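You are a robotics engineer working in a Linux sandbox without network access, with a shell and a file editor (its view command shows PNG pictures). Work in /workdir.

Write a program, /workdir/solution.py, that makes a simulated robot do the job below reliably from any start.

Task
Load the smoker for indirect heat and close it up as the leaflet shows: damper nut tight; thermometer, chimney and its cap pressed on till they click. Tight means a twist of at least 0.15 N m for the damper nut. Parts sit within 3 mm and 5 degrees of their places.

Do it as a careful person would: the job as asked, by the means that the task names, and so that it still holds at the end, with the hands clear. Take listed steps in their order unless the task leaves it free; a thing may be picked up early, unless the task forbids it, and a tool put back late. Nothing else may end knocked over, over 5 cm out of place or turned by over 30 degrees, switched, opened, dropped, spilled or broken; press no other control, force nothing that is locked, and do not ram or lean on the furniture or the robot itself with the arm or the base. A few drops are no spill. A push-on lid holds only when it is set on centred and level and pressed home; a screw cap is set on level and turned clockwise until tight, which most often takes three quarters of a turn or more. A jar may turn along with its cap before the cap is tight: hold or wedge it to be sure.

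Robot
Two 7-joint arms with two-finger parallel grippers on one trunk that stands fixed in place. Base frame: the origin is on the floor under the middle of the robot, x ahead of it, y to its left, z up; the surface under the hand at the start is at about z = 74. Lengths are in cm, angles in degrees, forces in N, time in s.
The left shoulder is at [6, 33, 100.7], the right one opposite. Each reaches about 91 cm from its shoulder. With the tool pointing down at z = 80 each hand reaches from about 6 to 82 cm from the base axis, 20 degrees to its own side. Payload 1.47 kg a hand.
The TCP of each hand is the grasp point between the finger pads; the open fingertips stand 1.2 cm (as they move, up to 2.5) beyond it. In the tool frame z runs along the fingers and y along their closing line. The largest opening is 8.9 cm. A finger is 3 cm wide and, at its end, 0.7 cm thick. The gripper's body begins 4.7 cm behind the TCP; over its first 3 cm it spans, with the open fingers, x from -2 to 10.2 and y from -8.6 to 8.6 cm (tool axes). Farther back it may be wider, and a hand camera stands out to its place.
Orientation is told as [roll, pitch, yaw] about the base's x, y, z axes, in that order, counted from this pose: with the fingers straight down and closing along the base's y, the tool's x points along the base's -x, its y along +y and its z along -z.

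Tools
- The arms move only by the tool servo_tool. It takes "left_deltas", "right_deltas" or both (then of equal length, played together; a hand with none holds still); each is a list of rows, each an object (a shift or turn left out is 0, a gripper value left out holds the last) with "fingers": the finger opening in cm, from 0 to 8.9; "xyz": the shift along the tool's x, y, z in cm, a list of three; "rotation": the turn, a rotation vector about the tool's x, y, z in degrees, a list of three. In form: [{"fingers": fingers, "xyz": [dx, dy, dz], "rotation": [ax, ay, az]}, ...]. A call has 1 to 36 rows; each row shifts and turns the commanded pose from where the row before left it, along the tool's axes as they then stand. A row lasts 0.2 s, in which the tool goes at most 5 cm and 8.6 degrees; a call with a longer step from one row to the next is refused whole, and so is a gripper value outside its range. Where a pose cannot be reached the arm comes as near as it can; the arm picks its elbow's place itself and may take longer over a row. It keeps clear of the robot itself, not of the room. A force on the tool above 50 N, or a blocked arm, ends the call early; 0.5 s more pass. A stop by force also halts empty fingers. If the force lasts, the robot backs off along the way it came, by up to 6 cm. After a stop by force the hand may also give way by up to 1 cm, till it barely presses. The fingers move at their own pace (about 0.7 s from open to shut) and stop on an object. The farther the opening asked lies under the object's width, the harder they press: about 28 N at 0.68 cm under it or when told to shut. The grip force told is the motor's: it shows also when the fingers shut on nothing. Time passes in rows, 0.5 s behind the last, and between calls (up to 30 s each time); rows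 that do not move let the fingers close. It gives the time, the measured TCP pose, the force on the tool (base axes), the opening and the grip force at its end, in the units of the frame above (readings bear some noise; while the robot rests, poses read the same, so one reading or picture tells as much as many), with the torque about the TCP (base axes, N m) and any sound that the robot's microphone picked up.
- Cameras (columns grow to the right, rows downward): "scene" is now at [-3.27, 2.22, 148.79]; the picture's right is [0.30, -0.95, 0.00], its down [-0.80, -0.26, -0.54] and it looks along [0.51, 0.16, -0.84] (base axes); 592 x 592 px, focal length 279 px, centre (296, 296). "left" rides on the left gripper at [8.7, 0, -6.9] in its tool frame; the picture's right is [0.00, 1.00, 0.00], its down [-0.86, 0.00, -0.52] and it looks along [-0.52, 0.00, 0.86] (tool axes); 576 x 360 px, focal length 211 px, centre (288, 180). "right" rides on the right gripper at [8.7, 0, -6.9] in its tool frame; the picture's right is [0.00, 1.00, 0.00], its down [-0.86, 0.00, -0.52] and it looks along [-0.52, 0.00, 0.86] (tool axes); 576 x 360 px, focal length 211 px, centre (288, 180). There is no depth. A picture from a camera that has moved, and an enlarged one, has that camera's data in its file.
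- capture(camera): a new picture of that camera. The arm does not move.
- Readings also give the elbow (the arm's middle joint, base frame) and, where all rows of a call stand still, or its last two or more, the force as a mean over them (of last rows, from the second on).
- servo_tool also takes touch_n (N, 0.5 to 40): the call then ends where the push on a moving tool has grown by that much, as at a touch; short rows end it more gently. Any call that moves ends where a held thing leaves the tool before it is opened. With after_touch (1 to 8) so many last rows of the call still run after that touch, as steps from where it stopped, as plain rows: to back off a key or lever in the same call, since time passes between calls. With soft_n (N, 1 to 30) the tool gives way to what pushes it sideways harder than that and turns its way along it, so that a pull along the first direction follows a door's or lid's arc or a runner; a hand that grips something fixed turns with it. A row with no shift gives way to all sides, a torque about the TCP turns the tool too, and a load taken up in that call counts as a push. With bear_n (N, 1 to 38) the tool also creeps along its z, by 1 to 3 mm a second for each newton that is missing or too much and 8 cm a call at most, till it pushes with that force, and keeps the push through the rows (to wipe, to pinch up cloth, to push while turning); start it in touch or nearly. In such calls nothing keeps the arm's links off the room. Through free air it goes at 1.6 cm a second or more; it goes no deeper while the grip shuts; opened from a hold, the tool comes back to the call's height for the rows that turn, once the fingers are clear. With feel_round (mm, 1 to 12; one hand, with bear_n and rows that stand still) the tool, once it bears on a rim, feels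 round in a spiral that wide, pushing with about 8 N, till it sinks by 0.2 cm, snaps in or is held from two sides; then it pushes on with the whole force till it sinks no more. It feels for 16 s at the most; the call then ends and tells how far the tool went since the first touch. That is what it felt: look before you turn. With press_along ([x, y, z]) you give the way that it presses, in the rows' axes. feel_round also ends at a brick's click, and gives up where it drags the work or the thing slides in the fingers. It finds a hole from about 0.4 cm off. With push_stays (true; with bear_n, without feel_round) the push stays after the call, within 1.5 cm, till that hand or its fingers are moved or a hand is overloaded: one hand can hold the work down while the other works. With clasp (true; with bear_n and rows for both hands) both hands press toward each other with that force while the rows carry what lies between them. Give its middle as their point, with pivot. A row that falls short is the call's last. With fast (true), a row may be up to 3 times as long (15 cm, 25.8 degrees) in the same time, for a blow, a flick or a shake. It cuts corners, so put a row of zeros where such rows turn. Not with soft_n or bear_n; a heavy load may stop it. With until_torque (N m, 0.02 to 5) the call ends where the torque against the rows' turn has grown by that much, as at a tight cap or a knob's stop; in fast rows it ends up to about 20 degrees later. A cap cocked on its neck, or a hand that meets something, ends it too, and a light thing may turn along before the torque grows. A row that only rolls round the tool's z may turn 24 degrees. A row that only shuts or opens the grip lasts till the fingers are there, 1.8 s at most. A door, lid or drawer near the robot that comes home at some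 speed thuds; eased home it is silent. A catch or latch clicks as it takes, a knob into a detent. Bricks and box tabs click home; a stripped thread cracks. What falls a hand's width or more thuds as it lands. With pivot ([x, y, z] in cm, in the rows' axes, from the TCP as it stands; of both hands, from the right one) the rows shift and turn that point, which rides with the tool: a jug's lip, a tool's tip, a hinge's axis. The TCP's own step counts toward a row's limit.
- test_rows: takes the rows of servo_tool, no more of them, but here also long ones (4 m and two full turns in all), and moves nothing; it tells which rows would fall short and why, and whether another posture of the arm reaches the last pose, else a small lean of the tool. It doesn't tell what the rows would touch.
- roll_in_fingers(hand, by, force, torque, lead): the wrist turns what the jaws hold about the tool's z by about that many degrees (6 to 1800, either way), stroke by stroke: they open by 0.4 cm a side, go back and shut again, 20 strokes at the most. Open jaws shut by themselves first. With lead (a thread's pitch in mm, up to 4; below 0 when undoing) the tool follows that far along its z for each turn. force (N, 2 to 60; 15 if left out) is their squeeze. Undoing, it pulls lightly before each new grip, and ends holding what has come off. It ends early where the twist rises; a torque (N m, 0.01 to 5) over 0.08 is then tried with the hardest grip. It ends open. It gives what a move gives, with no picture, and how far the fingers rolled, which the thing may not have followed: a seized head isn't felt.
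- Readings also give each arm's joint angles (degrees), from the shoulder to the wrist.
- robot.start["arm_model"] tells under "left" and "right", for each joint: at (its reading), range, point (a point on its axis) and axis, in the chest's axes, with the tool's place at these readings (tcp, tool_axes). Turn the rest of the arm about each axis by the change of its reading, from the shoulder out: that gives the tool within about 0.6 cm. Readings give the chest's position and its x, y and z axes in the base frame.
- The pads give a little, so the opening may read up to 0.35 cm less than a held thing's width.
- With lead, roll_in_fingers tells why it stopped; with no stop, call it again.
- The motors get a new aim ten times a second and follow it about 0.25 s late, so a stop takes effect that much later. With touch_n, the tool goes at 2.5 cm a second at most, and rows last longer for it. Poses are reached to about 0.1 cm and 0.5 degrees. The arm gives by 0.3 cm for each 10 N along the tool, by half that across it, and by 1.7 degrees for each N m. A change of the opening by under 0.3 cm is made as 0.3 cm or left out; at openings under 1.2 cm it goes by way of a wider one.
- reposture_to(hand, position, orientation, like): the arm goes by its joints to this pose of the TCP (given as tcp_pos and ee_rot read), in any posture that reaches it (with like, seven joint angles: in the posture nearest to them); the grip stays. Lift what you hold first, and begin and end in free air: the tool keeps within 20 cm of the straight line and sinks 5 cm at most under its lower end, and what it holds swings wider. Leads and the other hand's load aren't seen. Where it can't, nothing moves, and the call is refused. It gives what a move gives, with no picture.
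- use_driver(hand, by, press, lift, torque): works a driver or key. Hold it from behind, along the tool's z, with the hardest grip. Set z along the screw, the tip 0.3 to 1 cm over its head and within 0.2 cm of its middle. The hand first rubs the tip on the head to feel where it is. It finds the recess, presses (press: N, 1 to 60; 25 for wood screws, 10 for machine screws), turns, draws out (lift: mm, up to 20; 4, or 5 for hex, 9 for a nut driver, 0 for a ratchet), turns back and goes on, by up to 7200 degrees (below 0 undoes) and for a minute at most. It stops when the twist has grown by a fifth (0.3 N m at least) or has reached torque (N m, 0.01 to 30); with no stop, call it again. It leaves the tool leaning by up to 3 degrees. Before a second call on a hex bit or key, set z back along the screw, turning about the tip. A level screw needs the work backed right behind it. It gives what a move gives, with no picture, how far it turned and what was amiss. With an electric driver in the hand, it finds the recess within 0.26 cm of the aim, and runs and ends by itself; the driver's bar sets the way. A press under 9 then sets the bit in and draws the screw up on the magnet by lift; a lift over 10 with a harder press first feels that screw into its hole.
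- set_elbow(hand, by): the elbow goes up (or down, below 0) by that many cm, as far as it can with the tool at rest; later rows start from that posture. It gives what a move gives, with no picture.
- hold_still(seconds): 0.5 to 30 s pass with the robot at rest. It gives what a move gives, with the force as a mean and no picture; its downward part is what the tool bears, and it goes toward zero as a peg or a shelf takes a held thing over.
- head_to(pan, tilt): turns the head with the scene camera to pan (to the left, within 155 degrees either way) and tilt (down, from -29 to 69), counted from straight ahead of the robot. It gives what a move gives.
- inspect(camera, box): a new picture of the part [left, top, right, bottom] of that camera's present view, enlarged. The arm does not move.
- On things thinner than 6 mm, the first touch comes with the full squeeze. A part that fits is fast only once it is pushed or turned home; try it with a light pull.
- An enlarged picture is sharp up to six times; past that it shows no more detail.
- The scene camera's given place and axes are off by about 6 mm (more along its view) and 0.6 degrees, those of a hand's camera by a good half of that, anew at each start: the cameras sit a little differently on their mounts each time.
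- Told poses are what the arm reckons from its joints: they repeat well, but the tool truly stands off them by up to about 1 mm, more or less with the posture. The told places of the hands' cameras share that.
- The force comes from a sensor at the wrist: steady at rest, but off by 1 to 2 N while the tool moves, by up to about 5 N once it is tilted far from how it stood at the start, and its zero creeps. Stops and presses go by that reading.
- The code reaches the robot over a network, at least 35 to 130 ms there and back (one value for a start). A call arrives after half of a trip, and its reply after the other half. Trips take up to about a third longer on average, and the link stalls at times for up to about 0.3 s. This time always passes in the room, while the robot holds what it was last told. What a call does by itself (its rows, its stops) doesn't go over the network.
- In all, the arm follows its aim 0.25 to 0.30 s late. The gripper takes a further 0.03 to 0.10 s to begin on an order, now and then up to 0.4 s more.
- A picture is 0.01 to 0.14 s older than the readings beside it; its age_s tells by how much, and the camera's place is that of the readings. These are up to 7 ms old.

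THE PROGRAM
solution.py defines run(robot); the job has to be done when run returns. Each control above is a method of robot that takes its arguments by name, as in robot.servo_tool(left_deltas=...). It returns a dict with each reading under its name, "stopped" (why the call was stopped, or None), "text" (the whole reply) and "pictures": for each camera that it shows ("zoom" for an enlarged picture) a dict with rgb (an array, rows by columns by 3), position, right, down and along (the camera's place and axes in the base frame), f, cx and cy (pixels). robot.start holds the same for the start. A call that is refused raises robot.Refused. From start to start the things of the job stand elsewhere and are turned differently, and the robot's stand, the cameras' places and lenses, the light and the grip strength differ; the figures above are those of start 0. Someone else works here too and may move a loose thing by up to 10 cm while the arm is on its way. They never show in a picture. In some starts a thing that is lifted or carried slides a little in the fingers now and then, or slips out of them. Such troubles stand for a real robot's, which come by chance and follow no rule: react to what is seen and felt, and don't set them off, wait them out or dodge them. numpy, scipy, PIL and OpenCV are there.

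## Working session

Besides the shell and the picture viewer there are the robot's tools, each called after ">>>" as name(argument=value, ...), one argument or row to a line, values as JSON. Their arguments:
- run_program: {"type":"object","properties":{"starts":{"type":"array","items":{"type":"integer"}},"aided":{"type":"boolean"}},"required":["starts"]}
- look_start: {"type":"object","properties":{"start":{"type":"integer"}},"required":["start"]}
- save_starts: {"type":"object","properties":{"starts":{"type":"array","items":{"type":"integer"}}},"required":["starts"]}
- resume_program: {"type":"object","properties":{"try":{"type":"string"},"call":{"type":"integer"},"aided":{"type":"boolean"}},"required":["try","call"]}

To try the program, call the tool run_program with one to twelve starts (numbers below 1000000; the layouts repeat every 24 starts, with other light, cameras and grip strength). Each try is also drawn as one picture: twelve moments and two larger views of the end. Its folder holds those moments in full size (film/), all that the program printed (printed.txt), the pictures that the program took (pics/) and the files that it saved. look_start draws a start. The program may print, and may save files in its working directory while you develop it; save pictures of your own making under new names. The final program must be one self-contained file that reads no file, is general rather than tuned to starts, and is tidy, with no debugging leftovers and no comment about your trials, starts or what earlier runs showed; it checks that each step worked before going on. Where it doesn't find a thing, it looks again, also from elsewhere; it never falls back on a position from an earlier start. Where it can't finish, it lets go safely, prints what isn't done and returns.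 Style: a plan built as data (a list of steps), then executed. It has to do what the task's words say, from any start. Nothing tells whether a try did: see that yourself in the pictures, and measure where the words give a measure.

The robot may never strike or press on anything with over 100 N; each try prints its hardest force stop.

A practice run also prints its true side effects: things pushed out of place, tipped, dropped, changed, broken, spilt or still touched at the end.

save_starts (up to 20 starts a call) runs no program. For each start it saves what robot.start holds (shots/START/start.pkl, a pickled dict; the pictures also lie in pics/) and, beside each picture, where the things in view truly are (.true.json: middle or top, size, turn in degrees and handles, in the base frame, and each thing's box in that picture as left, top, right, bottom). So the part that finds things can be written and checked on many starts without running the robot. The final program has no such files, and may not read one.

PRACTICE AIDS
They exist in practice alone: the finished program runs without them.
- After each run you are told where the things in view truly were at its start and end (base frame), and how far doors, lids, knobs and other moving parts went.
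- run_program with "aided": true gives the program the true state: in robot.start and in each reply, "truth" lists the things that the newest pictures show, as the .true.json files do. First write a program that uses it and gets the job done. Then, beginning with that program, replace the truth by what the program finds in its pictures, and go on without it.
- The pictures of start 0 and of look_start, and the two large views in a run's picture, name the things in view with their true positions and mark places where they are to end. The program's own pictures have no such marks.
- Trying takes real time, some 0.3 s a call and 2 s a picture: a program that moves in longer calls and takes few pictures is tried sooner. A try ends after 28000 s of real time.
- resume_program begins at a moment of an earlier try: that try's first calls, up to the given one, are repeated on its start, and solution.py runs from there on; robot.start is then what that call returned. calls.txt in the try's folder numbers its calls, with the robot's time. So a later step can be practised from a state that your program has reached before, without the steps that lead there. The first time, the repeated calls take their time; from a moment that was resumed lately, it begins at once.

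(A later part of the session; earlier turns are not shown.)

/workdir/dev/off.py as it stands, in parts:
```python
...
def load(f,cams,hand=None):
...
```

```bash
cd /workdir; ls runs | tail -12; cat dev/part.sh dev/sm.sh; sh dev/sm.sh 023 | grep -v "Not done" | cut -c1-220 | head -150
```

```text
020_start28
020_start32
021_start25
021_start27
021_start28
021_start32
022_start31
022_start34
023_start0
023_start29
023_start31
023_start35
# part.sh RUN FROMCALL TOCALL [width]: compact log between two calls
awk -v a=$2 -v b=$3 '{ if (match($0,/^   c[0-9]+ /)) c=substr($0,5,RLENGTH-5)+0; if (c>=a && c<=b) print }' /workdir/runs/$1/log.txt | sed -E 's/ [TJ]\[[^]]*\]//g; s/ e1[0-9][0-9] / /; s/ +/ /g; s/row ([0-9]+) \((left|right) hand\)/row \1/' | cut -c1-${4:-190}
# sm.sh RUN : summary of the steps of all starts of a run
for d in /workdir/runs/$1*; do echo "#### $(basename $d)"; python - $d/log.txt <<'PY'
import sys,re
out=[];cur=''
for l in open(sys.argv[1]):
    l=l.rstrip()
    if l.startswith('== step'):
        m=re.match(r'== step (\d+) (\w+) (?:the )?(.*?)(?: in its place| within reach| home)? call (\d+)',l); out.append(f"|{m[1]} {'' if m[2]=='put' else m[2]+' '}{m[3].split()[-1][:5]} c{m[4]}")
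    elif 'TRUE offset' in l:
        m=re.search(r'\[(.*)\] yaw (\S+) tilt (\S+)',l); v=[round(10*float(x)) for x in m[1].split()]; out.append(f"T{v[0]},{v[1]},{v[2]}/{m[2]}"+(f"/t{m[3]}" if float(m[3])>1.5 else ''))
    elif 'degrees off' in l: m=re.search(r'([\d.]+) (?:mm|cm) and ([\d.]+)',l); out.append(f"e{float(m[1])*(10 if ' cm ' in l else 1):.1f}/{float(m[2]):.0f}")
    elif 'SLID' in l: out.append('SLID')
    elif 'TRUTH moved' in l: out.append('\n   '+re.sub(r'\s+',' ',l)+'\n')
    elif not l.startswith(' ') or l.startswith('  File'): out.append('\n   !'+l[:170]+'\n')
print(re.sub(r'\n\s*\n','\n',' '.join(out)))
PY
done
#### 023_start0
|0 find parts c0 |1 baske c33 e0.9/0 T-1,1,0/0 |2 briqu c72 e2.1/1 T3,1,0/0 
    TRUTH moved charcoal briquette [55.7 22.6 78.7] -> [55.6 23. 78.7] tilt 0 call 106
    TRUTH moved charcoal basket [50.6 20.2 79.9] -> [50.5 20.6 79.9] tilt 0 call 108
    TRUTH moved charcoal briquette [55.6 23. 78.7] -> [55.5 23.6 78.7] tilt 0 call 108
 e7.4/1 T-3,0,0/0 
    TRUTH moved charcoal briquette [55.5 23.6 78.7] -> [55.8 23.4 78.8] tilt 4 call 123
 e6.7/4 T-1,2,0/2 
    TRUTH moved charcoal briquette [55.8 23.4 78.8] -> [56.1 23.6 78.7] tilt 0 call 140
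 e2.9/0 T-3,3,0/-1 |3 briqu c149 e3.5/1 T2,3,0/-1 
    TRUTH moved charcoal briquette [46. 22.9 78.7] -> [45.1 22.9 78.7] tilt 0 call 189
    TRUTH moved charcoal briquette [56.1 23.6 78.7] -> [55.7 23.6 78.7] tilt 0 call 190
 e5.0/2 T1,-2,0/0 
    TRUTH moved charcoal briquette [45.1 22.9 78.7] -> [45.1 23.4 78.7] tilt 0 call 204
 e8.4/1 T-3,-2,0/3 
    TRUTH moved charcoal briquette [45.1 23.4 78.7] -> [45.1 23.8 78.7] tilt 0 call 222
 e5.6/1 T-3,-2,0/-3 
   !put the briquette in its place: the briquette is off its place
 |3 briqu c233 
   !put the briquette in its place: there is no way to grip the briquette
 |3 briqu c239 
   !put the briquette in its place: there is no way to grip the briquette
 |3 briqu c281 
   !put the briquette in its place: there is no way to grip the briquette
   !END calls 289 t 452.1 real 584

#### 023_start29
|0 find parts c0 |1 baske c32 e0.9/0 T-1,0,0/0 |2 briqu c69 e0.2/0 T-1,0,0/0 |3 briqu c101 e1.2/0 T0,1,0/0 |4 briqu c132 e2.4/1 T0,3,0/0 
    TRUTH moved charcoal briquette [50.8 22.8 78.7] -> [50.5 23. 78.7] tilt 0 call 171
 e1.3/0 T-2,0,0/0 |5 briqu c179 e1.4/1 T-2,1,0/-1 |6 briqu c210 e0.3/2 T-1,1,0/2 |7 briqu c240 e0.7/0 T0,0,0/0 |8 stick c272 
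   !put the hickory stick in its place: the hickory stick left the fingers
 |8 stick c295 SLID SLID e0.8/0 T0,-1,0/0 |9 stick c328 e1.1/1 T-1,0,0/1 |10 pan c351 e1.1/0 T-2,1,0/0 |11 baffl c388 SLID SLID 
   !put the heat baffle in its place: the heat baffle does not go down
 |11 baffl c497 e1.8/0 T-2,-1,0/0 |12 cup c549 e1.5/0 |13 grate c584 e0.2/0 T-1,1,0/0 |14 brisk c619 e1.6/0 T-2,1,0/0 |15 bring dampe c648 |16 bring nut c648 |17 bring therm c648 |18 bring pipe c648 |19 bring cap c648 |2
   !put the vent damper in its place: the vent damper is off its place
 |21 dampe c733 e1.7/0 T-1,0,0/0 |22 nut c776 e2.9/0 |23 tighten nut c823 |24 therm c835 e4.3/0 
   !put the thermometer in its place: the thermometer is off its place
 |24 therm c881 e6.1/13 
   !put the thermometer in its place: the thermometer is off its place
 |24 therm c930 e0.8/0 |25 press therm c1008 |26 pipe c1017 SLID e0.8/0 |27 press pipe c1082 |28 cap c1092 e0.5/0 |29 press cap c1131 
   !press the chimney cap home: the chimney cap did not click
 |29 press cap c1145 
   !press the chimney cap home: the chimney cap did not click
 |29 press cap c1156 
   !press the chimney cap home: the chimney cap did not click
 |29 press cap c1204 
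   !press the chimney cap home: the chimney cap did not click
   !END calls 1219 t 2005.7 real 3210

#### 023_start31
|0 find parts c0 |1 baske c32 e0.3/0 T0,0,0/-1 |2 briqu c62 e0.8/1 T-1,1,0/1 |3 briqu c94 e2.6/0 T3,0,0/0 
    TRUTH moved charcoal briquette [53. 3.9 78.7] -> [52.3 3.8 78.7] tilt 0 call 131
 e4.6/2 T-4,1,0/0 
    TRUTH moved charcoal briquette [52.3 3.8 78.7] -> [52.7 3.8 78.7] tilt 1 call 146
 e0.8/0 T1,0,0/1 |4 briqu c155 e1.1/2 T1,-1,0/2 |5 briqu c187 e0.3/0 T2,0,0/1 |6 briqu c224 e0.1/1 T1,0,0/0 |7 briqu c255 e0.5/0 T3,1,0/1 |8 stick c289 e1.0/0 T1,-1,0/1 |9 stick c318 e1.3/1 T1,2,0/0 |10 pan c341 e1.6/0 T
    TRUTH moved smoker firebox [63.3 11.8 80.1] -> [60.6 11.1 80.1] tilt 0 call 424
    TRUTH moved charcoal basket [54.1 9.3 79.9] -> [51.4 8.8 79.9] tilt 0 call 424
    TRUTH moved charcoal briquette [55.3 14.8 78.7] -> [52.8 14.3 78.7] tilt 0 call 424
    TRUTH moved charcoal briquette [52.7 3.8 78.7] -> [55.2 4.7 78.7] tilt 0 call 424
    TRUTH moved charcoal briquette [51.5 8.6 78.7] -> [50. 3.3 78.7] tilt 0 call 424
    TRUTH moved charcoal briquette [56.6 10. 78.7] -> [54. 9.5 78.7] tilt 0 call 424
    TRUTH moved charcoal briquette [50.1 13.6 78.7] -> [48.9 8.2 78.7] tilt 0 call 424
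    TRUTH moved charcoal briquette [57.9 5.2 78.7] -> [47.6 13.2 78.7] tilt 0 call 424
    TRUTH moved hickory stick [51.5 8.6 81.3] -> [48.9 8.2 81.3] tilt 0 call 424
    TRUTH moved hickory stick [56.5 10.1 81.3] -> [54. 9.5 81.3] tilt 0 call 424
    TRUTH moved heat baffle [61. 11.1 80.1] -> [58.4 10.5 80.1] tilt 0 call 424
    TRUTH moved drip pan [68.1 12.9 79. ] -> [65.7 12.2 79. ] tilt 0 call 424
   !put the grease cup in its place: the right arm did not get there: it fell short
 |12 cup c426 e0.6/0 |13 grate c477 e1.3/0 T0,1,0/-1 |14 brisk c516 e0.4/0 T-1,0,0/0 |15 bring dampe c548 |16 bring nut c548 |17 bring therm c548 |18 bring pipe c548 |19 bring cap c548 |20 lid c548 e0.5/0 T-2,-1,0/0 |21 
   !END calls 851 t 1504.2 real 2160

#### 023_start35
|0 find parts c0 |1 baske c105 e0.5/0 T-2,0,0/0 |2 briqu c137 e3.5/0 T-3,3,0/0 e3.6/2 T-3,1,0/-2 e4.4/0 T-3,3,0/0 e4.6/0 T-3,2,0/-1 
   !put the briquette in its place: the briquette is off its place
 |2 briqu c215 
   !put the briquette in its place: there is no way to grip the briquette
 |2 briqu c221 
   !put the briquette in its place: there is no way to grip the briquette
 |2 briqu c263 
   !put the briquette in its place: there is no way to grip the briquette
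   !END calls 272 t 410.8 real 564
```

```bash
cd /workdir; sh dev/part.sh 023_start29 1092 1160 230
```

```text
 c1092 1800s l 4 p[54.62,4.34,105.69] r[0.0,0.0,89.5] F[-0.5,0.0,-0.4] w2.61 g0.1 
== step 28 put the chimney cap in its place call 1092 t 1800.5 real 2806
 c1094 1807s l 26 p[25.92,51.97,110.16] r[0.0,0.0,99.9] F[0.3,0.5,-0.4] w2.61 g0.1 
 c1096 1813s r 28 p[72.14,-22.65,87.41] r[0.2,31.2,-120.0] F[1.7,0.3,0.0] w8.84 g0.0 
 c1099 1818s r 17 p[69.59,-17.7,87.01] r[0.0,-10.6,-19.9] F[1.1,-0.2,-0.3] w8.84 g0.1 
 c1102 1826s r 36 p[71.39,-23.07,87.27] r[-4.7,-9.1,82.5] F[0.9,-0.2,-0.1] w8.84 g0.0 
 c1103 1828s r 5 p[71.6,-23.54,86.95] r[0.0,-10.8,59.9] F[1.0,-0.1,-0.1] w8.84 g0.1 
 freely v[301, 302, 303] 2.3s chimney cap [ 74.15 -19.3 75.8 ] yaw -4 tilt 0 sup 0.77 
 choose 0.2s chimney cap [ 74.15 -19.3 75.8 ] yaw -4 tilt 0 sup 0.77 right cost 0.67 open 6.5 drop 0.00 tilts 15/15/0 tip[0.22 0.13 1.38] to [54.47 4.39 96.04]
 c1108 1837s r 26 p[73.81,-19.51,84.69] r[0.2,15.0,-153.8] F[1.3,0.2,-0.1] w6.55 g0.0 
 refit v304 chimney cap s0.90 n4 at[ 74.15 -19.28 75.8 ] yaw -4.4 tilt 0.0 d[ 0. 0.01 -0. ]
 c1110 1840s r 12 {'touch_n': 4} p[73.92,-19.35,80.14] r[-0.1,15.0,-153.7] F[1.4,0.0,0.0] w6.55 g0.1 
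 refit v305 chimney cap s0.82 n5 at[ 74.16 -19.29 75.8 ] yaw -4.3 tilt 0.0 d[ 0.01 -0. -0. ]
 c1112 1842s r 7 {'touch_n': 4} p[73.75,-19.52,77.58] r[-0.1,14.9,-153.7] F[1.4,0.0,-0.1] w6.55 g0.0 
 c1113 1844s r 2 p[73.87,-19.32,77.72] r[-0.1,15.0,-153.6] F[1.2,-0.1,-0.1] w6.55 g0.0 
 c1114 1844s r 2 p[73.88,-19.47,77.61] r[-0.1,15.0,-153.7] F[1.4,0.1,0.0] w6.55 g0.0 
 c1115 1846s r 2 p[73.88,-19.47,77.62] r[-0.1,15.0,-153.7] F[1.4,0.1,0.1] w4.76 g24.3 
 c1117 1847s r 3 p[73.89,-19.52,78.53] r[-0.1,14.9,-153.7] F[1.5,0.0,-0.5] w4.76 g24.1 
 c1118 1849s r 3 p[73.85,-19.58,81.56] r[-0.1,15.0,-153.7] F[1.5,0.0,-0.6] w4.76 g24.0 
 load v307 chimney cap at[-0.15 -0. 1.84] s0.70 
 c1121 1855s r 26 p[54.18,4.31,104.67] r[0.0,15.1,-150.0] F[1.4,0.3,-0.2] w4.76 g24.3 
 load v308 chimney cap at[-0.15 -0. 1.84] s0.84 
 c1123 1856s r 2 p[54.21,4.19,104.68] r[0.0,15.1,-150.1] F[1.3,0.3,-0.2] w4.76 g24.0 
 c1124 1859s r 9 {'touch_n': 3} p[54.12,4.32,101.29] r[0.0,15.1,-150.1] F[1.4,0.3,-0.6] w4.76 g24.2 
 load v309 chimney cap at[-0.15 -0. 1.84] s0.89 
 c1126 1860s r 2 p[54.17,4.2,101.32] r[0.0,15.1,-150.1] F[1.4,0.3,-0.4] w4.76 g24.0 
 c1127 1864s r 13 {'touch_n': 3} p[54.16,4.18,99.62] r[0.0,15.1,-150.1] F[1.3,0.1,0.2] w4.76 g24.4 row 13: TOUCH 
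 c1128 1865s r 2 p[54.16,4.18,99.62] r[0.0,15.1,-150.1] F[1.3,0.2,-0.1] w5.31 g0.1 
 c1129 1866s r 4 p[54.15,4.12,101.62] r[0.0,15.1,-150.1] F[1.3,0.2,-0.2] w5.31 g0.0 
 c1130 1868s r 4 p[54.2,4.2,107.57] r[0.0,15.1,-150.1] F[1.4,0.1,-0.4] w5.31 g0.1 
 refit v310 chimney cap s0.86 n1 at[54.45 4.35 97.84] yaw -90.1 tilt 0.0 d[0. 0. 0.]
chimney cap: 0.05 cm and 0.0 degrees off its place
== step 29 press the chimney cap home call 1131 t 1867.8 real 2914
 c1133 1875s r 29 p[25.94,-52.0,110.37] r[-0.3,-0.3,-100.0] F[0.5,0.0,-0.3] w5.31 g0.0 
 c1134 1877s r reposture_to {'position': [25.94,-52.0,110.37],'orientation': [-0.3,-0.3,-100.0],'like': [10,-50,-30,127,-23,97,-95]} p[25.95,-51.96,110.39] r[-0.2,-0.4,-99.9] F[0.4,-0.5,0.3] w5.31 g0.1 
 c1136 1884s l 29 p[54.49,4.41,108.04] r[-0.2,0.0,104.7] F[-0.1,0.6,-0.4] w0.0 g22.8 
 c1137 1885s l 4 p[54.4,4.32,103.9] r[0.3,0.0,105.2] F[0.0,0.7,-0.3] w0.0 g22.5 
 c1138 1888s l 14 {'touch_n': 2.5} p[54.51,4.31,102.14] r[0.3,0.0,105.2] F[-0.7,0.8,0.7] w0.0 g23.1 row 12: TOUCH 
 c1139 1890s l 5 {'bear_n': 16} p[54.54,4.31,102.13] r[-0.3,0.4,104.7] F[-5.2,1.9,15.8] w0.0 g22.3 
 c1140 1892s l 5 {'bear_n': 26} p[54.54,4.31,102.12] r[-0.6,0.6,104.7] F[-7.1,2.7,27.0] w0.0 g22.4 
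 c1141 1893s l 5 {'bear_n': 36} p[54.55,4.3,102.11] r[-0.7,0.8,104.7] F[-10.8,3.7,36.4] w0.0 g21.4 
 c1142 1894s l 3 p[54.58,4.31,102.13] r[-0.3,0.5,104.7] F[-4.0,1.9,17.3] w0.0 g22.2 
 c1143 1896s l 3 p[54.47,4.28,102.2] r[0.0,0.1,104.7] F[-0.1,0.8,-0.7] w0.0 g22.6 
 c1144 1897s l 3 p[54.47,4.25,103.43] r[0.0,0.2,104.7] F[-0.2,0.6,-0.3] w0.0 g22.4 
 c1145 1898s l 4 p[54.44,4.26,108.49] r[-0.1,0.2,104.7] F[-0.4,0.6,0.1] w0.0 g22.3 
press the chimney cap home: the chimney cap did not click
== step 29 press the chimney cap home call 1145 t 1898.5 real 2978
 c1147 1900s l 4 p[54.52,4.32,108.05] r[0.0,-0.4,105.2] F[0.0,0.5,-0.3] w0.0 g22.5 
 c1148 1902s l 4 p[54.42,4.39,103.94] r[0.0,0.1,104.7] F[-0.3,0.9,-0.2] w0.0 g22.5 
 c1149 1905s l 15 {'touch_n': 2.5} p[54.46,4.3,102.13] r[0.0,0.1,104.7] F[-0.3,0.6,0.5] w0.0 g22.9 row 11: TOUCH 
 c1150 1907s l 5 {'bear_n': 16} p[54.48,4.31,102.11] r[-0.2,0.6,104.6] F[-4.4,0.9,16.1] w0.0 g21.9 
 c1151 1908s l 5 {'bear_n': 26} p[54.48,4.32,102.11] r[-0.4,0.8,104.6] F[-5.1,1.3,25.5] w0.0 g22.3 
 c1152 1910s l 5 {'bear_n': 36} p[54.5,4.32,102.1] r[-0.5,1.1,104.6] F[-9.5,2.4,36.6] w0.0 g22.6 
 c1153 1911s l 3 p[54.53,4.31,102.12] r[-0.2,0.5,104.9] F[-3.3,0.9,17.7] w0.0 g21.9 
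 c1154 1912s l 3 p[54.44,4.3,102.21] r[0.2,-0.1,105.1] F[-0.3,0.5,-0.1] w0.0 g22.4 
 c1155 1914s l 3 p[54.4,4.31,103.52] r[0.2,-0.1,105.1] F[0.0,0.8,0.1] w0.0 g22.6 
 c1156 1915s l 4 p[54.43,4.3,108.47] r[0.2,-0.1,105.1] F[-0.3,0.7,-0.2] w0.0 g22.9 
press the chimney cap home: the chimney cap did not click
== step 29 press the chimney cap home call 1156 t 1915.3 real 3024
 c1158 1920s l 16 p[36.72,21.95,102.46] r[-0.4,31.4,94.6] F[-0.4,0.6,-0.1] w8.87 g0.0 
```

```bash
cd /workdir; sed -n '1,5p;1110,1135p' runs/023_start29/calls.txt | cut -c1-260; ls runs/023_start29 | grep -v '^v[0-9]' | head -60; cat runs/023_start29/printed.txt | tail
```

```text
1 3.8 s servo_tool
2 4.0 s capture
3 4.1 s inspect
4 7.6 s servo_tool
5 7.8 s capture
1110 1840.0 s servo_tool
1111 1840.2 s inspect
1112 1842.4 s servo_tool
1113 1843.5 s servo_tool
1114 1844.5 s servo_tool
1115 1846.0 s servo_tool
1116 1846.1 s inspect
1117 1847.4 s servo_tool
1118 1848.7 s servo_tool
1119 1848.8 s inspect
1120 1849.1 s test_rows
1121 1855.0 s servo_tool
1122 1855.1 s inspect
1123 1856.2 s servo_tool
1124 1858.9 s servo_tool
1125 1859.0 s inspect
1126 1860.2 s servo_tool
1127 1863.6 s servo_tool
1128 1864.8 s servo_tool
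1129 1866.3 s servo_tool
1130 1867.8 s servo_tool
1131 1867.9 s inspect
1132 1868.6 s test_rows
1133 1875.0 s servo_tool
1134 1877.0 s reposture_to
1135 1877.1 s test_rows
calls.txt
film
film.png
fits.pkl
log.txt
pics
printed.txt
solution.py
start0.pkl
state0.pkl
state1.pkl
state10.pkl
state11.pkl
state11_2.pkl
state12.pkl
state13.pkl
state14.pkl
state15.pkl
state16.pkl
state17.pkl
state18.pkl
state19.pkl
state2.pkl
state20.pkl
state21.pkl
state21_2.pkl
state22.pkl
state23.pkl
state24.pkl
state24_2.pkl
state24_3.pkl
state25.pkl
state26.pkl
state27.pkl
state28.pkl
state29.pkl
state29_2.pkl
state29_3.pkl
state29_4.pkl
state3.pkl
state4.pkl
state5.pkl
state6.pkl
state7.pkl
state8.pkl
state8_2.pkl
state9.pkl
```

```bash
cd /workdir; grep -l "snap" runs/*/log.txt | tr '\n' ' '; echo; for d in $(grep -l "chimney cap in its place" runs/*/log.txt); do echo "## $d"; awk '/== step 28/{f=1} f' $d | grep -E "touch_n|bear_n|snap|== step" | sed -E 's/ [TJ]\[[^]]*\]//g; s/ e1[0-9][0-9] / /; s/ +/ /g' | cut -c1-170 | tail -n +4 | head -12; done 2>/dev/null | head -90
```

```text
runs/019_start33/log.txt runs/021_start25/log.txt runs/021_start27/log.txt runs/022_start31/log.txt runs/022_start34/log.txt runs/023_start29/log.txt runs/023_start31/log.txt 
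## runs/020_start25/log.txt
## runs/020_start27/log.txt
## runs/020_start28/log.txt
## runs/020_start32/log.txt
## runs/023_start0/log.txt
## runs/023_start29/log.txt
 c1124 1859s r 9 {'touch_n': 3} p[54.12,4.32,101.29] r[0.0,15.1,-150.1] F[1.4,0.3,-0.6] w4.76 g24.2 
 c1127 1864s r 13 {'touch_n': 3} p[54.16,4.18,99.62] r[0.0,15.1,-150.1] F[1.3,0.1,0.2] w4.76 g24.4 row 13 (right hand): TOUCH 
== step 29 press the chimney cap home call 1131 t 1867.8 real 2914
 c1138 1888s l 14 {'touch_n': 2.5} p[54.51,4.31,102.14] r[0.3,0.0,105.2] F[-0.7,0.8,0.7] w0.0 g23.1 row 12 (left hand): TOUCH 
 c1139 1890s l 5 {'bear_n': 16} p[54.54,4.31,102.13] r[-0.3,0.4,104.7] F[-5.2,1.9,15.8] w0.0 g22.3 
 c1140 1892s l 5 {'bear_n': 26} p[54.54,4.31,102.12] r[-0.6,0.6,104.7] F[-7.1,2.7,27.0] w0.0 g22.4 
 c1141 1893s l 5 {'bear_n': 36} p[54.55,4.3,102.11] r[-0.7,0.8,104.7] F[-10.8,3.7,36.4] w0.0 g21.4 
== step 29 press the chimney cap home call 1145 t 1898.5 real 2978
 c1149 1905s l 15 {'touch_n': 2.5} p[54.46,4.3,102.13] r[0.0,0.1,104.7] F[-0.3,0.6,0.5] w0.0 g22.9 row 11 (left hand): TOUCH 
 c1150 1907s l 5 {'bear_n': 16} p[54.48,4.31,102.11] r[-0.2,0.6,104.6] F[-4.4,0.9,16.1] w0.0 g21.9 
 c1151 1908s l 5 {'bear_n': 26} p[54.48,4.32,102.11] r[-0.4,0.8,104.6] F[-5.1,1.3,25.5] w0.0 g22.3 
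 c1152 1910s l 5 {'bear_n': 36} p[54.5,4.32,102.1] r[-0.5,1.1,104.6] F[-9.5,2.4,36.6] w0.0 g22.6 
## runs/023_start31/log.txt
 c833 1466s r 9 {'touch_n': 3} p[65.01,16.21,101.46] r[0.1,-30.2,13.4] F[-0.1,0.6,0.3] w4.76 g24.9 
 c835 1470s r 13 {'touch_n': 3} p[65.1,16.26,99.71] r[0.0,-29.8,13.5] F[0.9,0.2,1.5] w4.76 g24.5 row 13 (right hand): TOUCH 
== step 29 press the chimney cap home call 839 t 1473.9 real 2108
 c845 1493s l 15 {'touch_n': 2.5} p[65.48,16.68,102.19] r[0.0,10.3,133.4] F[0.8,0.2,0.3] w0.0 g21.9 row 12 (left hand): TOUCH 
 c846 1495s l 5 {'bear_n': 16} p[65.48,16.7,102.06] r[-0.5,11.0,133.3] F[-2.9,1.0,15.2] w0.0 g21.9 ['heard: snap']
## runs/023_start35/log.txt
```

```bash
cd /workdir; for r in 019_start33 021_start25 021_start27 022_start31 022_start34 023_start29 023_start31; do echo "## $r"; grep -B3 -A0 "snap" runs/$r/log.txt | grep -E "^   c" | sed -E 's/ [TJ]\[[^]]*\]//g; s/ e1[0-9][0-9] / /; s/ +/ /g; s/ r\[[^]]*\]//' | cut -c1-150 | grep -E "touch|bear|snap"; done; sh dev/part.sh 023_start29 1060 1092 200
```

```text
## 019_start33
 c759 1086s l 14 {'touch_n': 3} p[55.47,20.47,95.98] F[-1.4,-0.2,0.5] w2.51 g15.6 row 12 (left hand): TOUCH 
 c761 1093s l 5 {'bear_n': 6,'feel_round': 3} p[55.42,20.4,95.89] F[0.2,-0.2,0.4] w2.51 g16.1 row 5 (left hand): it sank and bears again,or is held fr
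 c765 1098s l 4 {'bear_n': 4} p[55.31,20.4,95.85] F[-4.2,0.8,4.5] w2.51 g15.8 
 c879 1442s l 15 {'touch_n': 3} p[59.82,5.4,97.65] F[0.0,0.8,0.3] w3.88 g24.8 row 10 (left hand): TOUCH ['hardest press of base,trunk or arm so far: 5
 c881 1448s l 5 {'bear_n': 6,'feel_round': 4} p[59.66,5.18,96.52] F[-0.2,1.0,0.1] w3.88 g25.4 row 5 (left hand): it sank and bears again,or is held fr
 c885 1453s l 5 {'bear_n': 22} p[59.74,5.14,95.79] F[-4.4,1.5,16.0] w3.88 g24.7 ['hardest press of base,trunk or arm so far: 50 N']
 c886 1454s l 5 {'bear_n': 30} p[59.77,5.17,94.44] F[-5.1,2.6,22.2] w3.91 g25.7 ['heard: snap','hardest press of base,trunk or arm so far: 50 N']
 c887 1456s l 5 {'bear_n': 36} p[59.78,5.17,94.41] F[-10.2,4.6,37.0] w3.88 g25.1 ['hardest press of base,trunk or arm so far: 50 N']
 c929 1519s r 14 {'touch_n': 3} p[59.09,4.15,99.82] F[0.7,1.0,0.1] w4.77 g24.0 row 14 (right hand): TOUCH ['hardest press of base,trunk or arm so far:
 c931 1521s r 5 {'bear_n': 8} p[59.13,4.16,99.78] F[-2.3,0.5,8.7] w4.8 g24.6 ['hardest press of base,trunk or arm so far: 50 N']
 c932 1523s r 5 {'bear_n': 15} p[59.12,4.21,99.65] F[-4.5,-0.9,13.7] w4.77 g24.9 ['heard: snap','hardest press of base,trunk or arm so far: 50 N']
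 c935 1528s r 5 {'bear_n': 36} p[59.38,4.28,95.38] F[-3.7,-0.2,24.2] w4.28 g16.3 ['hardest press of base,trunk or arm so far: 50 N']
## 021_start25
 c126 229s l 15 {'touch_n': 2.5} p[49.39,10.55,97.95] F[0.9,0.2,0.1] w0.0 g22.4 row 12 (left hand): TOUCH 
 c127 231s l 5 {'bear_n': 16} p[49.41,10.54,97.44] F[-4.1,3.5,13.8] w0.0 g22.2 ['heard: snap']
 c167 294s l 14 {'touch_n': 2.5} p[57.57,8.26,99.53] F[0.0,0.6,0.3] w2.53 g0.0 row 11 (left hand): TOUCH 
 c168 295s l 5 {'bear_n': 16} p[57.64,8.18,99.49] F[-2.1,1.7,16.1] w2.56 g2.4 
 c169 297s l 5 {'bear_n': 26} p[57.63,8.18,99.36] F[-6.8,3.6,25.8] w2.64 g4.3 ['heard: snap']
## 021_start27
 c170 292s l 14 {'touch_n': 2.5} p[46.2,-3.48,98.01] F[0.4,-0.3,0.9] w0.0 g21.7 row 11 (left hand): TOUCH 
 c171 294s l 5 {'bear_n': 16} p[46.21,-3.47,97.43] F[-2.9,2.8,10.9] w0.0 g18.9 ['heard: snap']
 c252 428s r 14 {'touch_n': 2.5} p[54.38,-5.66,99.52] F[0.3,0.6,0.3] w2.52 g0.0 row 11 (right hand): TOUCH 
 c253 430s r 5 {'bear_n': 16} p[54.43,-5.63,99.48] F[-2.7,-0.7,15.6] w2.6 g1.2 
 c254 432s r 5 {'bear_n': 26} p[54.45,-5.57,99.32] F[-5.6,-2.4,23.7] w2.6 g3.3 ['heard: snap']
## 022_start31
 c149 252s l 15 {'touch_n': 2.5} p[68.06,8.93,98.2] F[-0.2,0.1,0.4] w0.0 g21.2 row 11 (left hand): TOUCH 
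 c150 254s l 5 {'bear_n': 16} p[67.99,9.02,97.95] F[-7.1,2.4,14.3] w0.0 g21.8 
 c151 255s l 5 {'bear_n': 26} p[68.05,8.96,97.63] F[-10.5,4.5,25.3] w0.0 g22.1 ['heard: snap']
## 022_start34
 c104 176s r 14 {'touch_n': 2.5} p[46.4,6.34,97.94] F[0.4,-0.1,0.5] w0.0 g22.5 row 12 (right hand): TOUCH 
 c105 178s r 5 {'bear_n': 16} p[46.42,6.33,97.42] F[-4.4,-2.2,13.9] w0.0 g21.7 ['heard: snap']
 c151 268s l 14 {'touch_n': 2.5} p[54.49,4.21,99.56] F[-0.6,0.0,0.8] w2.52 g0.3 row 11 (left hand): TOUCH 
 c152 269s l 5 {'bear_n': 16} p[54.58,4.21,99.51] F[-3.6,1.8,16.5] w2.57 g1.6 
 c153 271s l 5 {'bear_n': 26} p[54.58,4.23,99.42] F[-6.3,1.9,25.7] w2.59 g3.2 ['heard: snap']
## 023_start29
 c1013 1662s l 14 {'touch_n': 2.5} p[46.22,6.63,97.94] F[-0.4,0.8,0.5] w0.0 g22.1 row 12 (left hand): TOUCH 
 c1014 1664s l 5 {'bear_n': 16} p[46.24,6.61,97.41] F[-3.7,3.1,10.5] w0.0 g21.8 ['heard: snap']
 c1087 1793s l 15 {'touch_n': 2.5} p[54.49,4.32,99.64] F[-0.5,0.2,0.7] w2.52 g0.1 row 11 (left hand): TOUCH 
 c1088 1795s l 5 {'bear_n': 16} p[54.54,4.32,99.6] F[-2.4,0.3,15.5] w2.55 g1.4 
 c1089 1796s l 5 {'bear_n': 26} p[54.56,4.33,99.47] F[-6.0,2.5,25.9] w2.64 g3.5 ['heard: snap']
## 023_start31
 c716 1249s l 14 {'touch_n': 2.5} p[65.21,8.17,98.25] F[0.0,0.0,-0.2] w0.0 g20.7 row 10 (left hand): TOUCH 
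 c717 1251s l 5 {'bear_n': 16} p[65.17,8.14,97.62] F[-3.1,1.0,10.7] w0.0 g22.3 ['heard: snap']
 c796 1396s l 14 {'touch_n': 2.5} p[65.36,16.16,99.67] F[0.4,0.0,-0.1] w2.52 g0.0 row 10 (left hand): TOUCH 
 c797 1397s l 5 {'bear_n': 16} p[65.33,16.02,99.55] F[-4.6,1.0,16.1] w2.56 g1.5 
 c798 1399s l 5 {'bear_n': 26} p[65.36,16.11,99.48] F[-5.3,2.9,26.0] w2.64 g3.2 ['heard: snap']
 c845 1493s l 15 {'touch_n': 2.5} p[65.48,16.68,102.19] F[0.8,0.2,0.3] w0.0 g21.9 row 12 (left hand): TOUCH 
 c846 1495s l 5 {'bear_n': 16} p[65.48,16.7,102.06] F[-2.9,1.0,15.2] w0.0 g21.9 ['heard: snap']
 c1062 1757s l 15 p[32.65,-5.93,84.21] r[-0.1,-44.9,90.9] F[0.1,0.3,-0.2] w5.68 g0.0 
 refit v294 chimney pipe s0.79 n4 at[32.58 -3.73 75.95] yaw -89.7 tilt 90.0 d[0.02 0.03 0. ]
 c1064 1760s l 12 {'touch_n': 4} p[32.56,-5.97,79.55] r[0.1,-45.4,90.2] F[0.4,0.2,0.1] w5.68 g0.0 
 refit v295 chimney pipe s0.77 n5 at[32.58 -3.73 75.95] yaw -89.7 tilt 90.0 d[-0. 0. 0.]
 c1066 1762s l 6 {'touch_n': 4} p[32.58,-5.87,77.2] r[-0.1,-44.9,90.4] F[-0.4,0.4,0.1] w5.68 g0.1 
 c1067 1763s l 2 p[32.58,-5.89,77.22] r[-0.1,-44.9,90.4] F[-0.5,0.2,0.2] w3.8 g22.9 
 c1069 1765s l 3 p[32.56,-5.87,78.2] r[-0.1,-44.9,90.4] F[-0.1,0.3,-0.7] w3.8 g23.1 
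 c1070 1766s l 3 p[32.59,-5.83,81.23] r[-0.1,-44.9,90.4] F[0.2,0.4,-0.7] w3.8 g22.5 
 load v297 chimney pipe at[-0.63 0. 2.42] s0.83 
 c1073 1771s l 21 p[54.45,5.59,101.42] r[-0.2,45.2,89.7] F[-0.6,-0.1,-1.1] w3.8 g22.7 
 load v298 chimney pipe at[-0.72 0.03 2.47] s0.61 SLID d[-0.09 0.03 0.04] r[0.4 0.4 0.1]
 c1075 1773s l 2 p[54.45,5.61,101.4] r[0.8,44.6,90.4] F[-0.6,0.2,-0.8] w3.8 g23.5 
 c1076 1775s l 7 {'touch_n': 3} p[54.57,5.64,98.71] r[0.1,44.4,89.9] F[-0.1,0.3,-0.8] w3.8 g23.1 
 load v299 chimney pipe at[-0.72 0.03 2.47] s0.85 
 c1078 1779s l 16 {'touch_n': 3} p[54.49,5.52,96.57] r[0.1,44.4,89.9] F[-0.7,0.0,0.3] w3.8 g22.7 row 16: TOUCH 
 c1079 1780s l 2 p[54.5,5.52,96.56] r[0.8,44.5,90.3] F[-0.5,0.1,-0.3] w4.32 g0.1 
 c1080 1782s l 4 p[54.53,5.59,98.59] r[0.8,44.5,90.4] F[-0.7,0.2,-0.2] w4.32 g0.1 
 c1081 1783s l 4 p[54.53,5.65,104.61] r[0.8,44.5,90.4] F[-0.4,0.6,-0.4] w4.32 g0.1 
 refit v300 chimney pipe s0.72 n1 at[54.46 4.31 94.35] yaw -90.1 tilt 0.0 d[0. 0. 0.]
chimney pipe: 0.08 cm and 0.0 degrees off its place
== step 27 press the chimney pipe home call 1082 t 1783.2 real 2769
 c1084 1788s l 12 p[54.42,4.35,105.44] r[-0.5,0.3,90.0] F[0.1,0.4,-0.2] w2.52 g0.1 
 c1085 1789s l 4 p[54.41,4.24,101.37] r[0.1,0.0,90.0] F[0.0,0.3,-0.3] w2.52 g0.1 
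 c1086 1790s l 2 p[54.48,4.33,101.38] r[0.1,0.0,90.0] F[-0.4,0.1,-0.5] w2.52 g0.0 
 c1087 1793s l 15 {'touch_n': 2.5} p[54.49,4.32,99.64] r[0.1,0.0,89.5] F[-0.5,0.2,0.7] w2.52 g0.1 row 11: TOUCH 
 c1088 1795s l 5 {'bear_n': 16} p[54.54,4.32,99.6] r[-0.1,0.3,89.5] F[-2.4,0.3,15.5] w2.55 g1.4 
 c1089 1796s l 5 {'bear_n': 26} p[54.56,4.33,99.47] r[0.0,0.3,89.5] F[-6.0,2.5,25.9] w2.64 g3.5 ['heard: snap']
 c1090 1798s l 3 p[54.57,4.31,99.51] r[0.1,-0.1,89.4] F[-0.6,0.3,0.1] w2.49 g0.0 row 3: the held thing left the tool; the commanded pose is now the measured one 
 c1091 1799s l 3 p[54.66,4.3,100.68] r[0.1,0.0,89.5] F[-0.5,0.2,-0.2] w2.61 g0.0 
 c1092 1800s l 4 p[54.62,4.34,105.69] r[0.0,0.0,89.5] F[-0.5,0.0,-0.4] w2.61 g0.1 
== step 28 put the chimney cap in its place call 1092 t 1800.5 real 2806
```

```bash
cd /workdir; ls runs/023_start29/film runs/023_start29/pics | head -40; sh dev/part.sh 023_start31 828 852 200
```

```text
runs/023_start29/film:
00_0s.png
01_85s.png
02_134s.png
03_214s.png
04_301s.png
05_466s.png
06_646s.png
07_945s.png
08_1115s.png
09_1400s.png
10_1634s.png
11_2006s.png

runs/023_start29/pics:
000_left.json
000_left.png
000_right.json
000_right.png
000_scene.json
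000_scene.png
002_left.json
002_left.png
003_zoom.json
003_zoom.png
006_left.json
006_left.png
007_zoom.json
007_zoom.png
009_right.json
009_right.png
010_zoom.json
010_zoom.png
013_right.json
013_right.png
014_zoom.json
014_zoom.png
020_right.json
020_right.png
021_zoom.json
 c830 1463s r 22 p[64.92,16.18,104.81] r[0.1,-30.2,13.5] F[0.0,0.5,0.1] w4.76 g24.8 
 load v217 chimney cap at[0.3 0. 2.09] s0.61 
 c832 1464s r 2 p[65.05,16.16,104.83] r[0.1,-30.2,13.4] F[0.1,0.7,-0.1] w4.76 g24.6 
 c833 1466s r 9 {'touch_n': 3} p[65.01,16.21,101.46] r[0.1,-30.2,13.4] F[-0.1,0.6,0.3] w4.76 g24.9 
 load v218 chimney cap at[0.3 0. 2.09] s0.58 
 c835 1470s r 13 {'touch_n': 3} p[65.1,16.26,99.71] r[0.0,-29.8,13.5] F[0.9,0.2,1.5] w4.76 g24.5 row 13: TOUCH 
 c836 1471s r 2 p[65.02,16.32,99.72] r[0.0,-29.8,13.5] F[-0.1,0.5,0.6] w5.32 g0.1 
 c837 1473s r 4 p[64.97,16.31,101.75] r[0.0,-29.8,13.5] F[-0.1,0.5,0.2] w5.32 g0.0 
 c838 1474s r 3 p[65.05,16.26,104.67] r[0.0,-29.8,13.5] F[0.2,0.7,0.6] w5.32 g0.0 
 refit v219 chimney cap s0.75 n1 at[65.71 16.37 97.84] yaw 13.4 tilt 0.0 d[-0.15 -0.07 0. ]
chimney cap: 0.09 cm and 0.0 degrees off its place
== step 29 press the chimney cap home call 839 t 1473.9 real 2108
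 c841 1482s r 35 p[26.2,-52.06,110.26] r[0.0,0.0,-100.0] F[0.0,0.9,0.6] w5.32 g0.0 
 c843 1489s l 28 p[65.4,16.6,108.01] r[0.2,9.7,133.4] F[0.9,-0.2,-0.3] w0.0 g22.8 
 c844 1490s l 4 p[65.42,16.72,103.88] r[-0.3,9.9,133.3] F[0.8,-0.2,-0.3] w0.0 g23.1 
 c845 1493s l 15 {'touch_n': 2.5} p[65.48,16.68,102.19] r[0.0,10.3,133.4] F[0.8,0.2,0.3] w0.0 g21.9 row 12: TOUCH 
 c846 1495s l 5 {'bear_n': 16} p[65.48,16.7,102.06] r[-0.5,11.0,133.3] F[-2.9,1.0,15.2] w0.0 g21.9 ['heard: snap']
 c847 1496s l 3 p[65.48,16.76,102.07] r[0.0,10.4,133.4] F[0.6,-0.6,2.0] w0.0 g22.2 
 c848 1497s l 3 p[65.45,16.74,103.14] r[0.0,10.4,133.4] F[0.6,-0.1,-0.6] w0.0 g22.3 
 c849 1498s l 4 p[65.46,16.71,108.19] r[0.0,10.4,133.4] F[0.6,0.1,-0.3] w0.0 g22.8 
 c851 1504s l 25 p[26.01,52.02,110.04] r[0.2,0.2,100.0] F[0.7,-0.5,-0.6] w0.0 g23.2 
END calls 851 t 1504.2 real 2160
```

```bash
cd /workdir; for r in 019_start33 021_start25 021_start27 022_start31 022_start34 023_start29 023_start31; do echo "## $r"; grep -E "^== step 2[6-9]|choose.*(pipe|cap)|freely.*pipe|^[a-zA-Z]" runs/$r/log.txt | tail -9 | cut -c1-200; done; ls shots/5 shots/5/pics 2>/dev/null; python - <<'E'
import json,glob
for s in range(12):
    seen={}
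    for f in glob.glob(f'/workdir/shots/{s}/**/*.true.json',recursive=True):
        d=json.load(open(f))
        for x in (d if isinstance(d,list) else d.get('things',d.get('truth',[]))):
            if 'chimney' in x['name']: seen[x['name']]=x
    for k,x in seen.items(): print(s,{a:b for a,b in x.items() if a not in('box',)})
E
```

```text
## 019_start33
damper nut: 1.3 mm and 0.0 degrees off its place
SETBACK the left arm did not get there: stopped in row 2 (left hand): the arm was blocked (forearm on something outside); the commanded pose is now the measured one
  freely v[45, 46, 47] 1.7s chimney pipe [72.98 51.42 75.81] yaw 166 tilt 90 sup 0.62 
  choose 0.2s chimney pipe [72.98 51.42 75.81] yaw 166 tilt 90 sup 0.62 left cost 5.20 open 5.7 drop 0.00 tilts 45/45 tip[-0.42  0.    2.12] to [59.56  4.2  97.  ]
SETBACK the left arm did not get there: it fell short
  choose 0.1s chimney cap [ 79.75 -29.49  75.8 ] yaw -3 tilt 0 sup 0.82 right cost 1.36 open 6.5 drop 0.00 tilts 15/15 tip[0.25 0.07 1.38] to [59.49  4.19 96.04]
SETBACK the right arm did not get there: it fell short
END calls 938 t 1532.4 real 568
## 021_start25
== step 26 put the chimney pipe in its place call 129 t 233.5 real 317
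  freely v[38, 39, 40] 1.9s chimney pipe [47.74 35.99 75.95] yaw 87 tilt 90 sup 0.68 
  choose 0.3s chimney pipe [47.74 35.99 75.95] yaw 87 tilt 90 sup 0.68 left cost 4.03 open 5.7 drop 0.00 tilts 53/37/180 tip[-0.43  0.    2.26] to [57.58  8.33 97.  ]
chimney pipe: 0.4 mm and 0.0 degrees off its place
== step 27 press the chimney pipe home call 163 t 286.0 real 388
press the chimney pipe home: the left arm did not get there: stopped in row 3 (left hand): the held thing left the tool; the commanded pose is now the measured one
== step 27 press the chimney pipe home call 170 t 298.3 real 408
press the chimney pipe home: the left arm did not get there: stopped in row 3 (left hand): the held thing left the tool; the commanded pose is now the measured one
END calls 180 t 317.3 real 435
## 021_start27
  choose 0.3s chimney pipe [66.39  2.81 75.95] yaw -168 tilt 90 sup 0.69 left cost 5.13 open 5.7 drop 0.00 tilts 21/15/90 tip[-0.65  0.17  1.52] to [43.82 26.22 75.95]
  freely v[62, 63, 64] 1.8s chimney pipe [46.4  26.32 75.86] yaw -180 tilt 90 sup 0.64 
  choose 0.3s chimney pipe [46.4  26.32 75.86] yaw -180 tilt 90 sup 0.64 left cost 4.07 open 5.7 drop 0.00 tilts 45/45/0 tip[-0.49  0.    3.11] to [54.4  -5.68 91.7 ]
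chimney pipe: 0.8 mm and 0.0 degrees off its place
== step 27 press the chimney pipe home call 245 t 408.1 real 557
press the chimney pipe home: the right arm did not get there: it fell short
== step 27 press the chimney pipe home call 255 t 432.9 real 587
press the chimney pipe home: the right arm did not get there: it fell short
END calls 268 t 449.4 real 619
## 022_start31
lid: 0.5 mm and 0.3 degrees off its place
thermometer: 0.2 mm and 0.0 degrees off its place
press the thermometer home: the left arm did not get there: it fell short
press the thermometer home: the left arm did not get there: it fell short
END calls 165 t 278.3 real 349
## 022_start34
== step 26 put the chimney pipe in its place call 107 t 180.6 real 218
  freely v[36, 37, 38] 1.8s chimney pipe [72.57 26.52 75.95] yaw -85 tilt 90 sup 0.63 
  choose 0.3s chimney pipe [72.57 26.52 75.95] yaw -85 tilt 90 sup 0.63 left cost 6.25 open 5.7 drop 0.00 tilts 45/45/0 tip[-0.49  0.    3.11] to [54.53  4.18 91.7 ]
chimney pipe: 0.0 mm and 0.0 degrees off its place
== step 27 press the chimney pipe home call 147 t 259.1 real 328
press the chimney pipe home: the left arm did not get there: stopped in row 3 (left hand): the held thing left the tool; the commanded pose is now the measured one
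== step 27 press the chimney pipe home call 154 t 272.3 real 354
press the chimney pipe home: the left arm did not get there: stopped in row 3 (left hand): the held thing left the tool; the commanded pose is now the measured one
END calls 165 t 293.0 real 396
## 023_start29
press the chimney cap home: the chimney cap did not click
== step 29 press the chimney cap home call 1145 t 1898.5 real 2978
press the chimney cap home: the chimney cap did not click
== step 29 press the chimney cap home call 1156 t 1915.3 real 3024
press the chimney cap home: the chimney cap did not click
== step 29 press the chimney cap home call 1204 t 1980.6 real 3151
press the chimney cap home: the chimney cap did not click
Not done: press the chimney cap home.
END calls 1219 t 2005.7 real 3210
## 023_start31
  freely v[200, 201, 202] 2.7s chimney pipe [35.95  0.02 76.44] yaw -127 tilt 180 sup 0.74 
  choose 1.0s chimney pipe [35.95  0.02 76.44] yaw -127 tilt 180 sup 0.74 left cost 0.24 open 5.7 drop 0.00 tilts 0/0/180 tip[0.  0.  2.9] to [65.79 16.41 97.  ]
chimney pipe: 0.04 cm and 0.0 degrees off its place
== step 27 press the chimney pipe home call 791 t 1387.0 real 1964
== step 28 put the chimney cap in its place call 802 t 1404.0 real 2000
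  choose 0.2s chimney cap [74.51 -6.39 75.58] yaw -6 tilt 2 sup 0.67 right cost 5.17 open 6.5 drop 0.00 tilts 32/30/0 tip[0.34 0.09 1.74] to [65.79 16.41 96.04]
chimney cap: 0.09 cm and 0.0 degrees off its place
== step 29 press the chimney cap home call 839 t 1473.9 real 2108
END calls 851 t 1504.2 real 2160
shots/5:
pics
start.pkl

shots/5/pics:
000_left.json
000_left.png
000_left.true.json
000_right.json
000_right.png
000_right.true.json
000_scene.json
000_scene.png
000_scene.true.json
```

```bash
cd /workdir; cat dev/vv.py; python dev/vv.py 023_start29 291 292 293 294 295 299 300 309 310; python - <<'E'
import json,glob
d=json.load(open('/workdir/shots/5/pics/000_scene.true.json')); print(type(d), d.keys() if isinstance(d,dict) else len(d))
for s in range(12):
  seen={}
  for f in glob.glob(f'/workdir/shots/{s}/pics/*.true.json'):
    d=json.load(open(f))
    L=d if isinstance(d,list) else [v for v in d.values() if isinstance(v,list)][0]
    for x in L:
        if isinstance(x,dict) and 'pipe' in x.get('name',''): seen[x['name']]=x
  for k,x in seen.items(): print(s,{a:b for a,b in x.items() if a not in('box',)})
E
```

```text
"""vv.py RUN ids... : montage of saved views"""
import sys,pickle,cv2,numpy as np,glob
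d=sorted(glob.glob(f'/workdir/runs/{sys.argv[1]}*'))[-1]; ims=[]
for i in sys.argv[2:]:
    v=pickle.load(open(f'{d}/v{int(i):03d}.pkl','rb')); im=cv2.imdecode(v['picture']['rgb'],1)
    im=cv2.resize((255*(im/255.)**.7).astype(np.uint8),(576,360)); cv2.putText(im,i,(5,15),0,.5,(255,255,0)); ims.append(im)
while len(ims)%2: ims.append(ims[0]*0)
cv2.imwrite('/tmp/m.png',np.vstack([np.hstack(ims[k:k+2]) for k in range(0,len(ims),2)])[...,::-1])
<class 'dict'> dict_keys(['time_s', 'things'])
```

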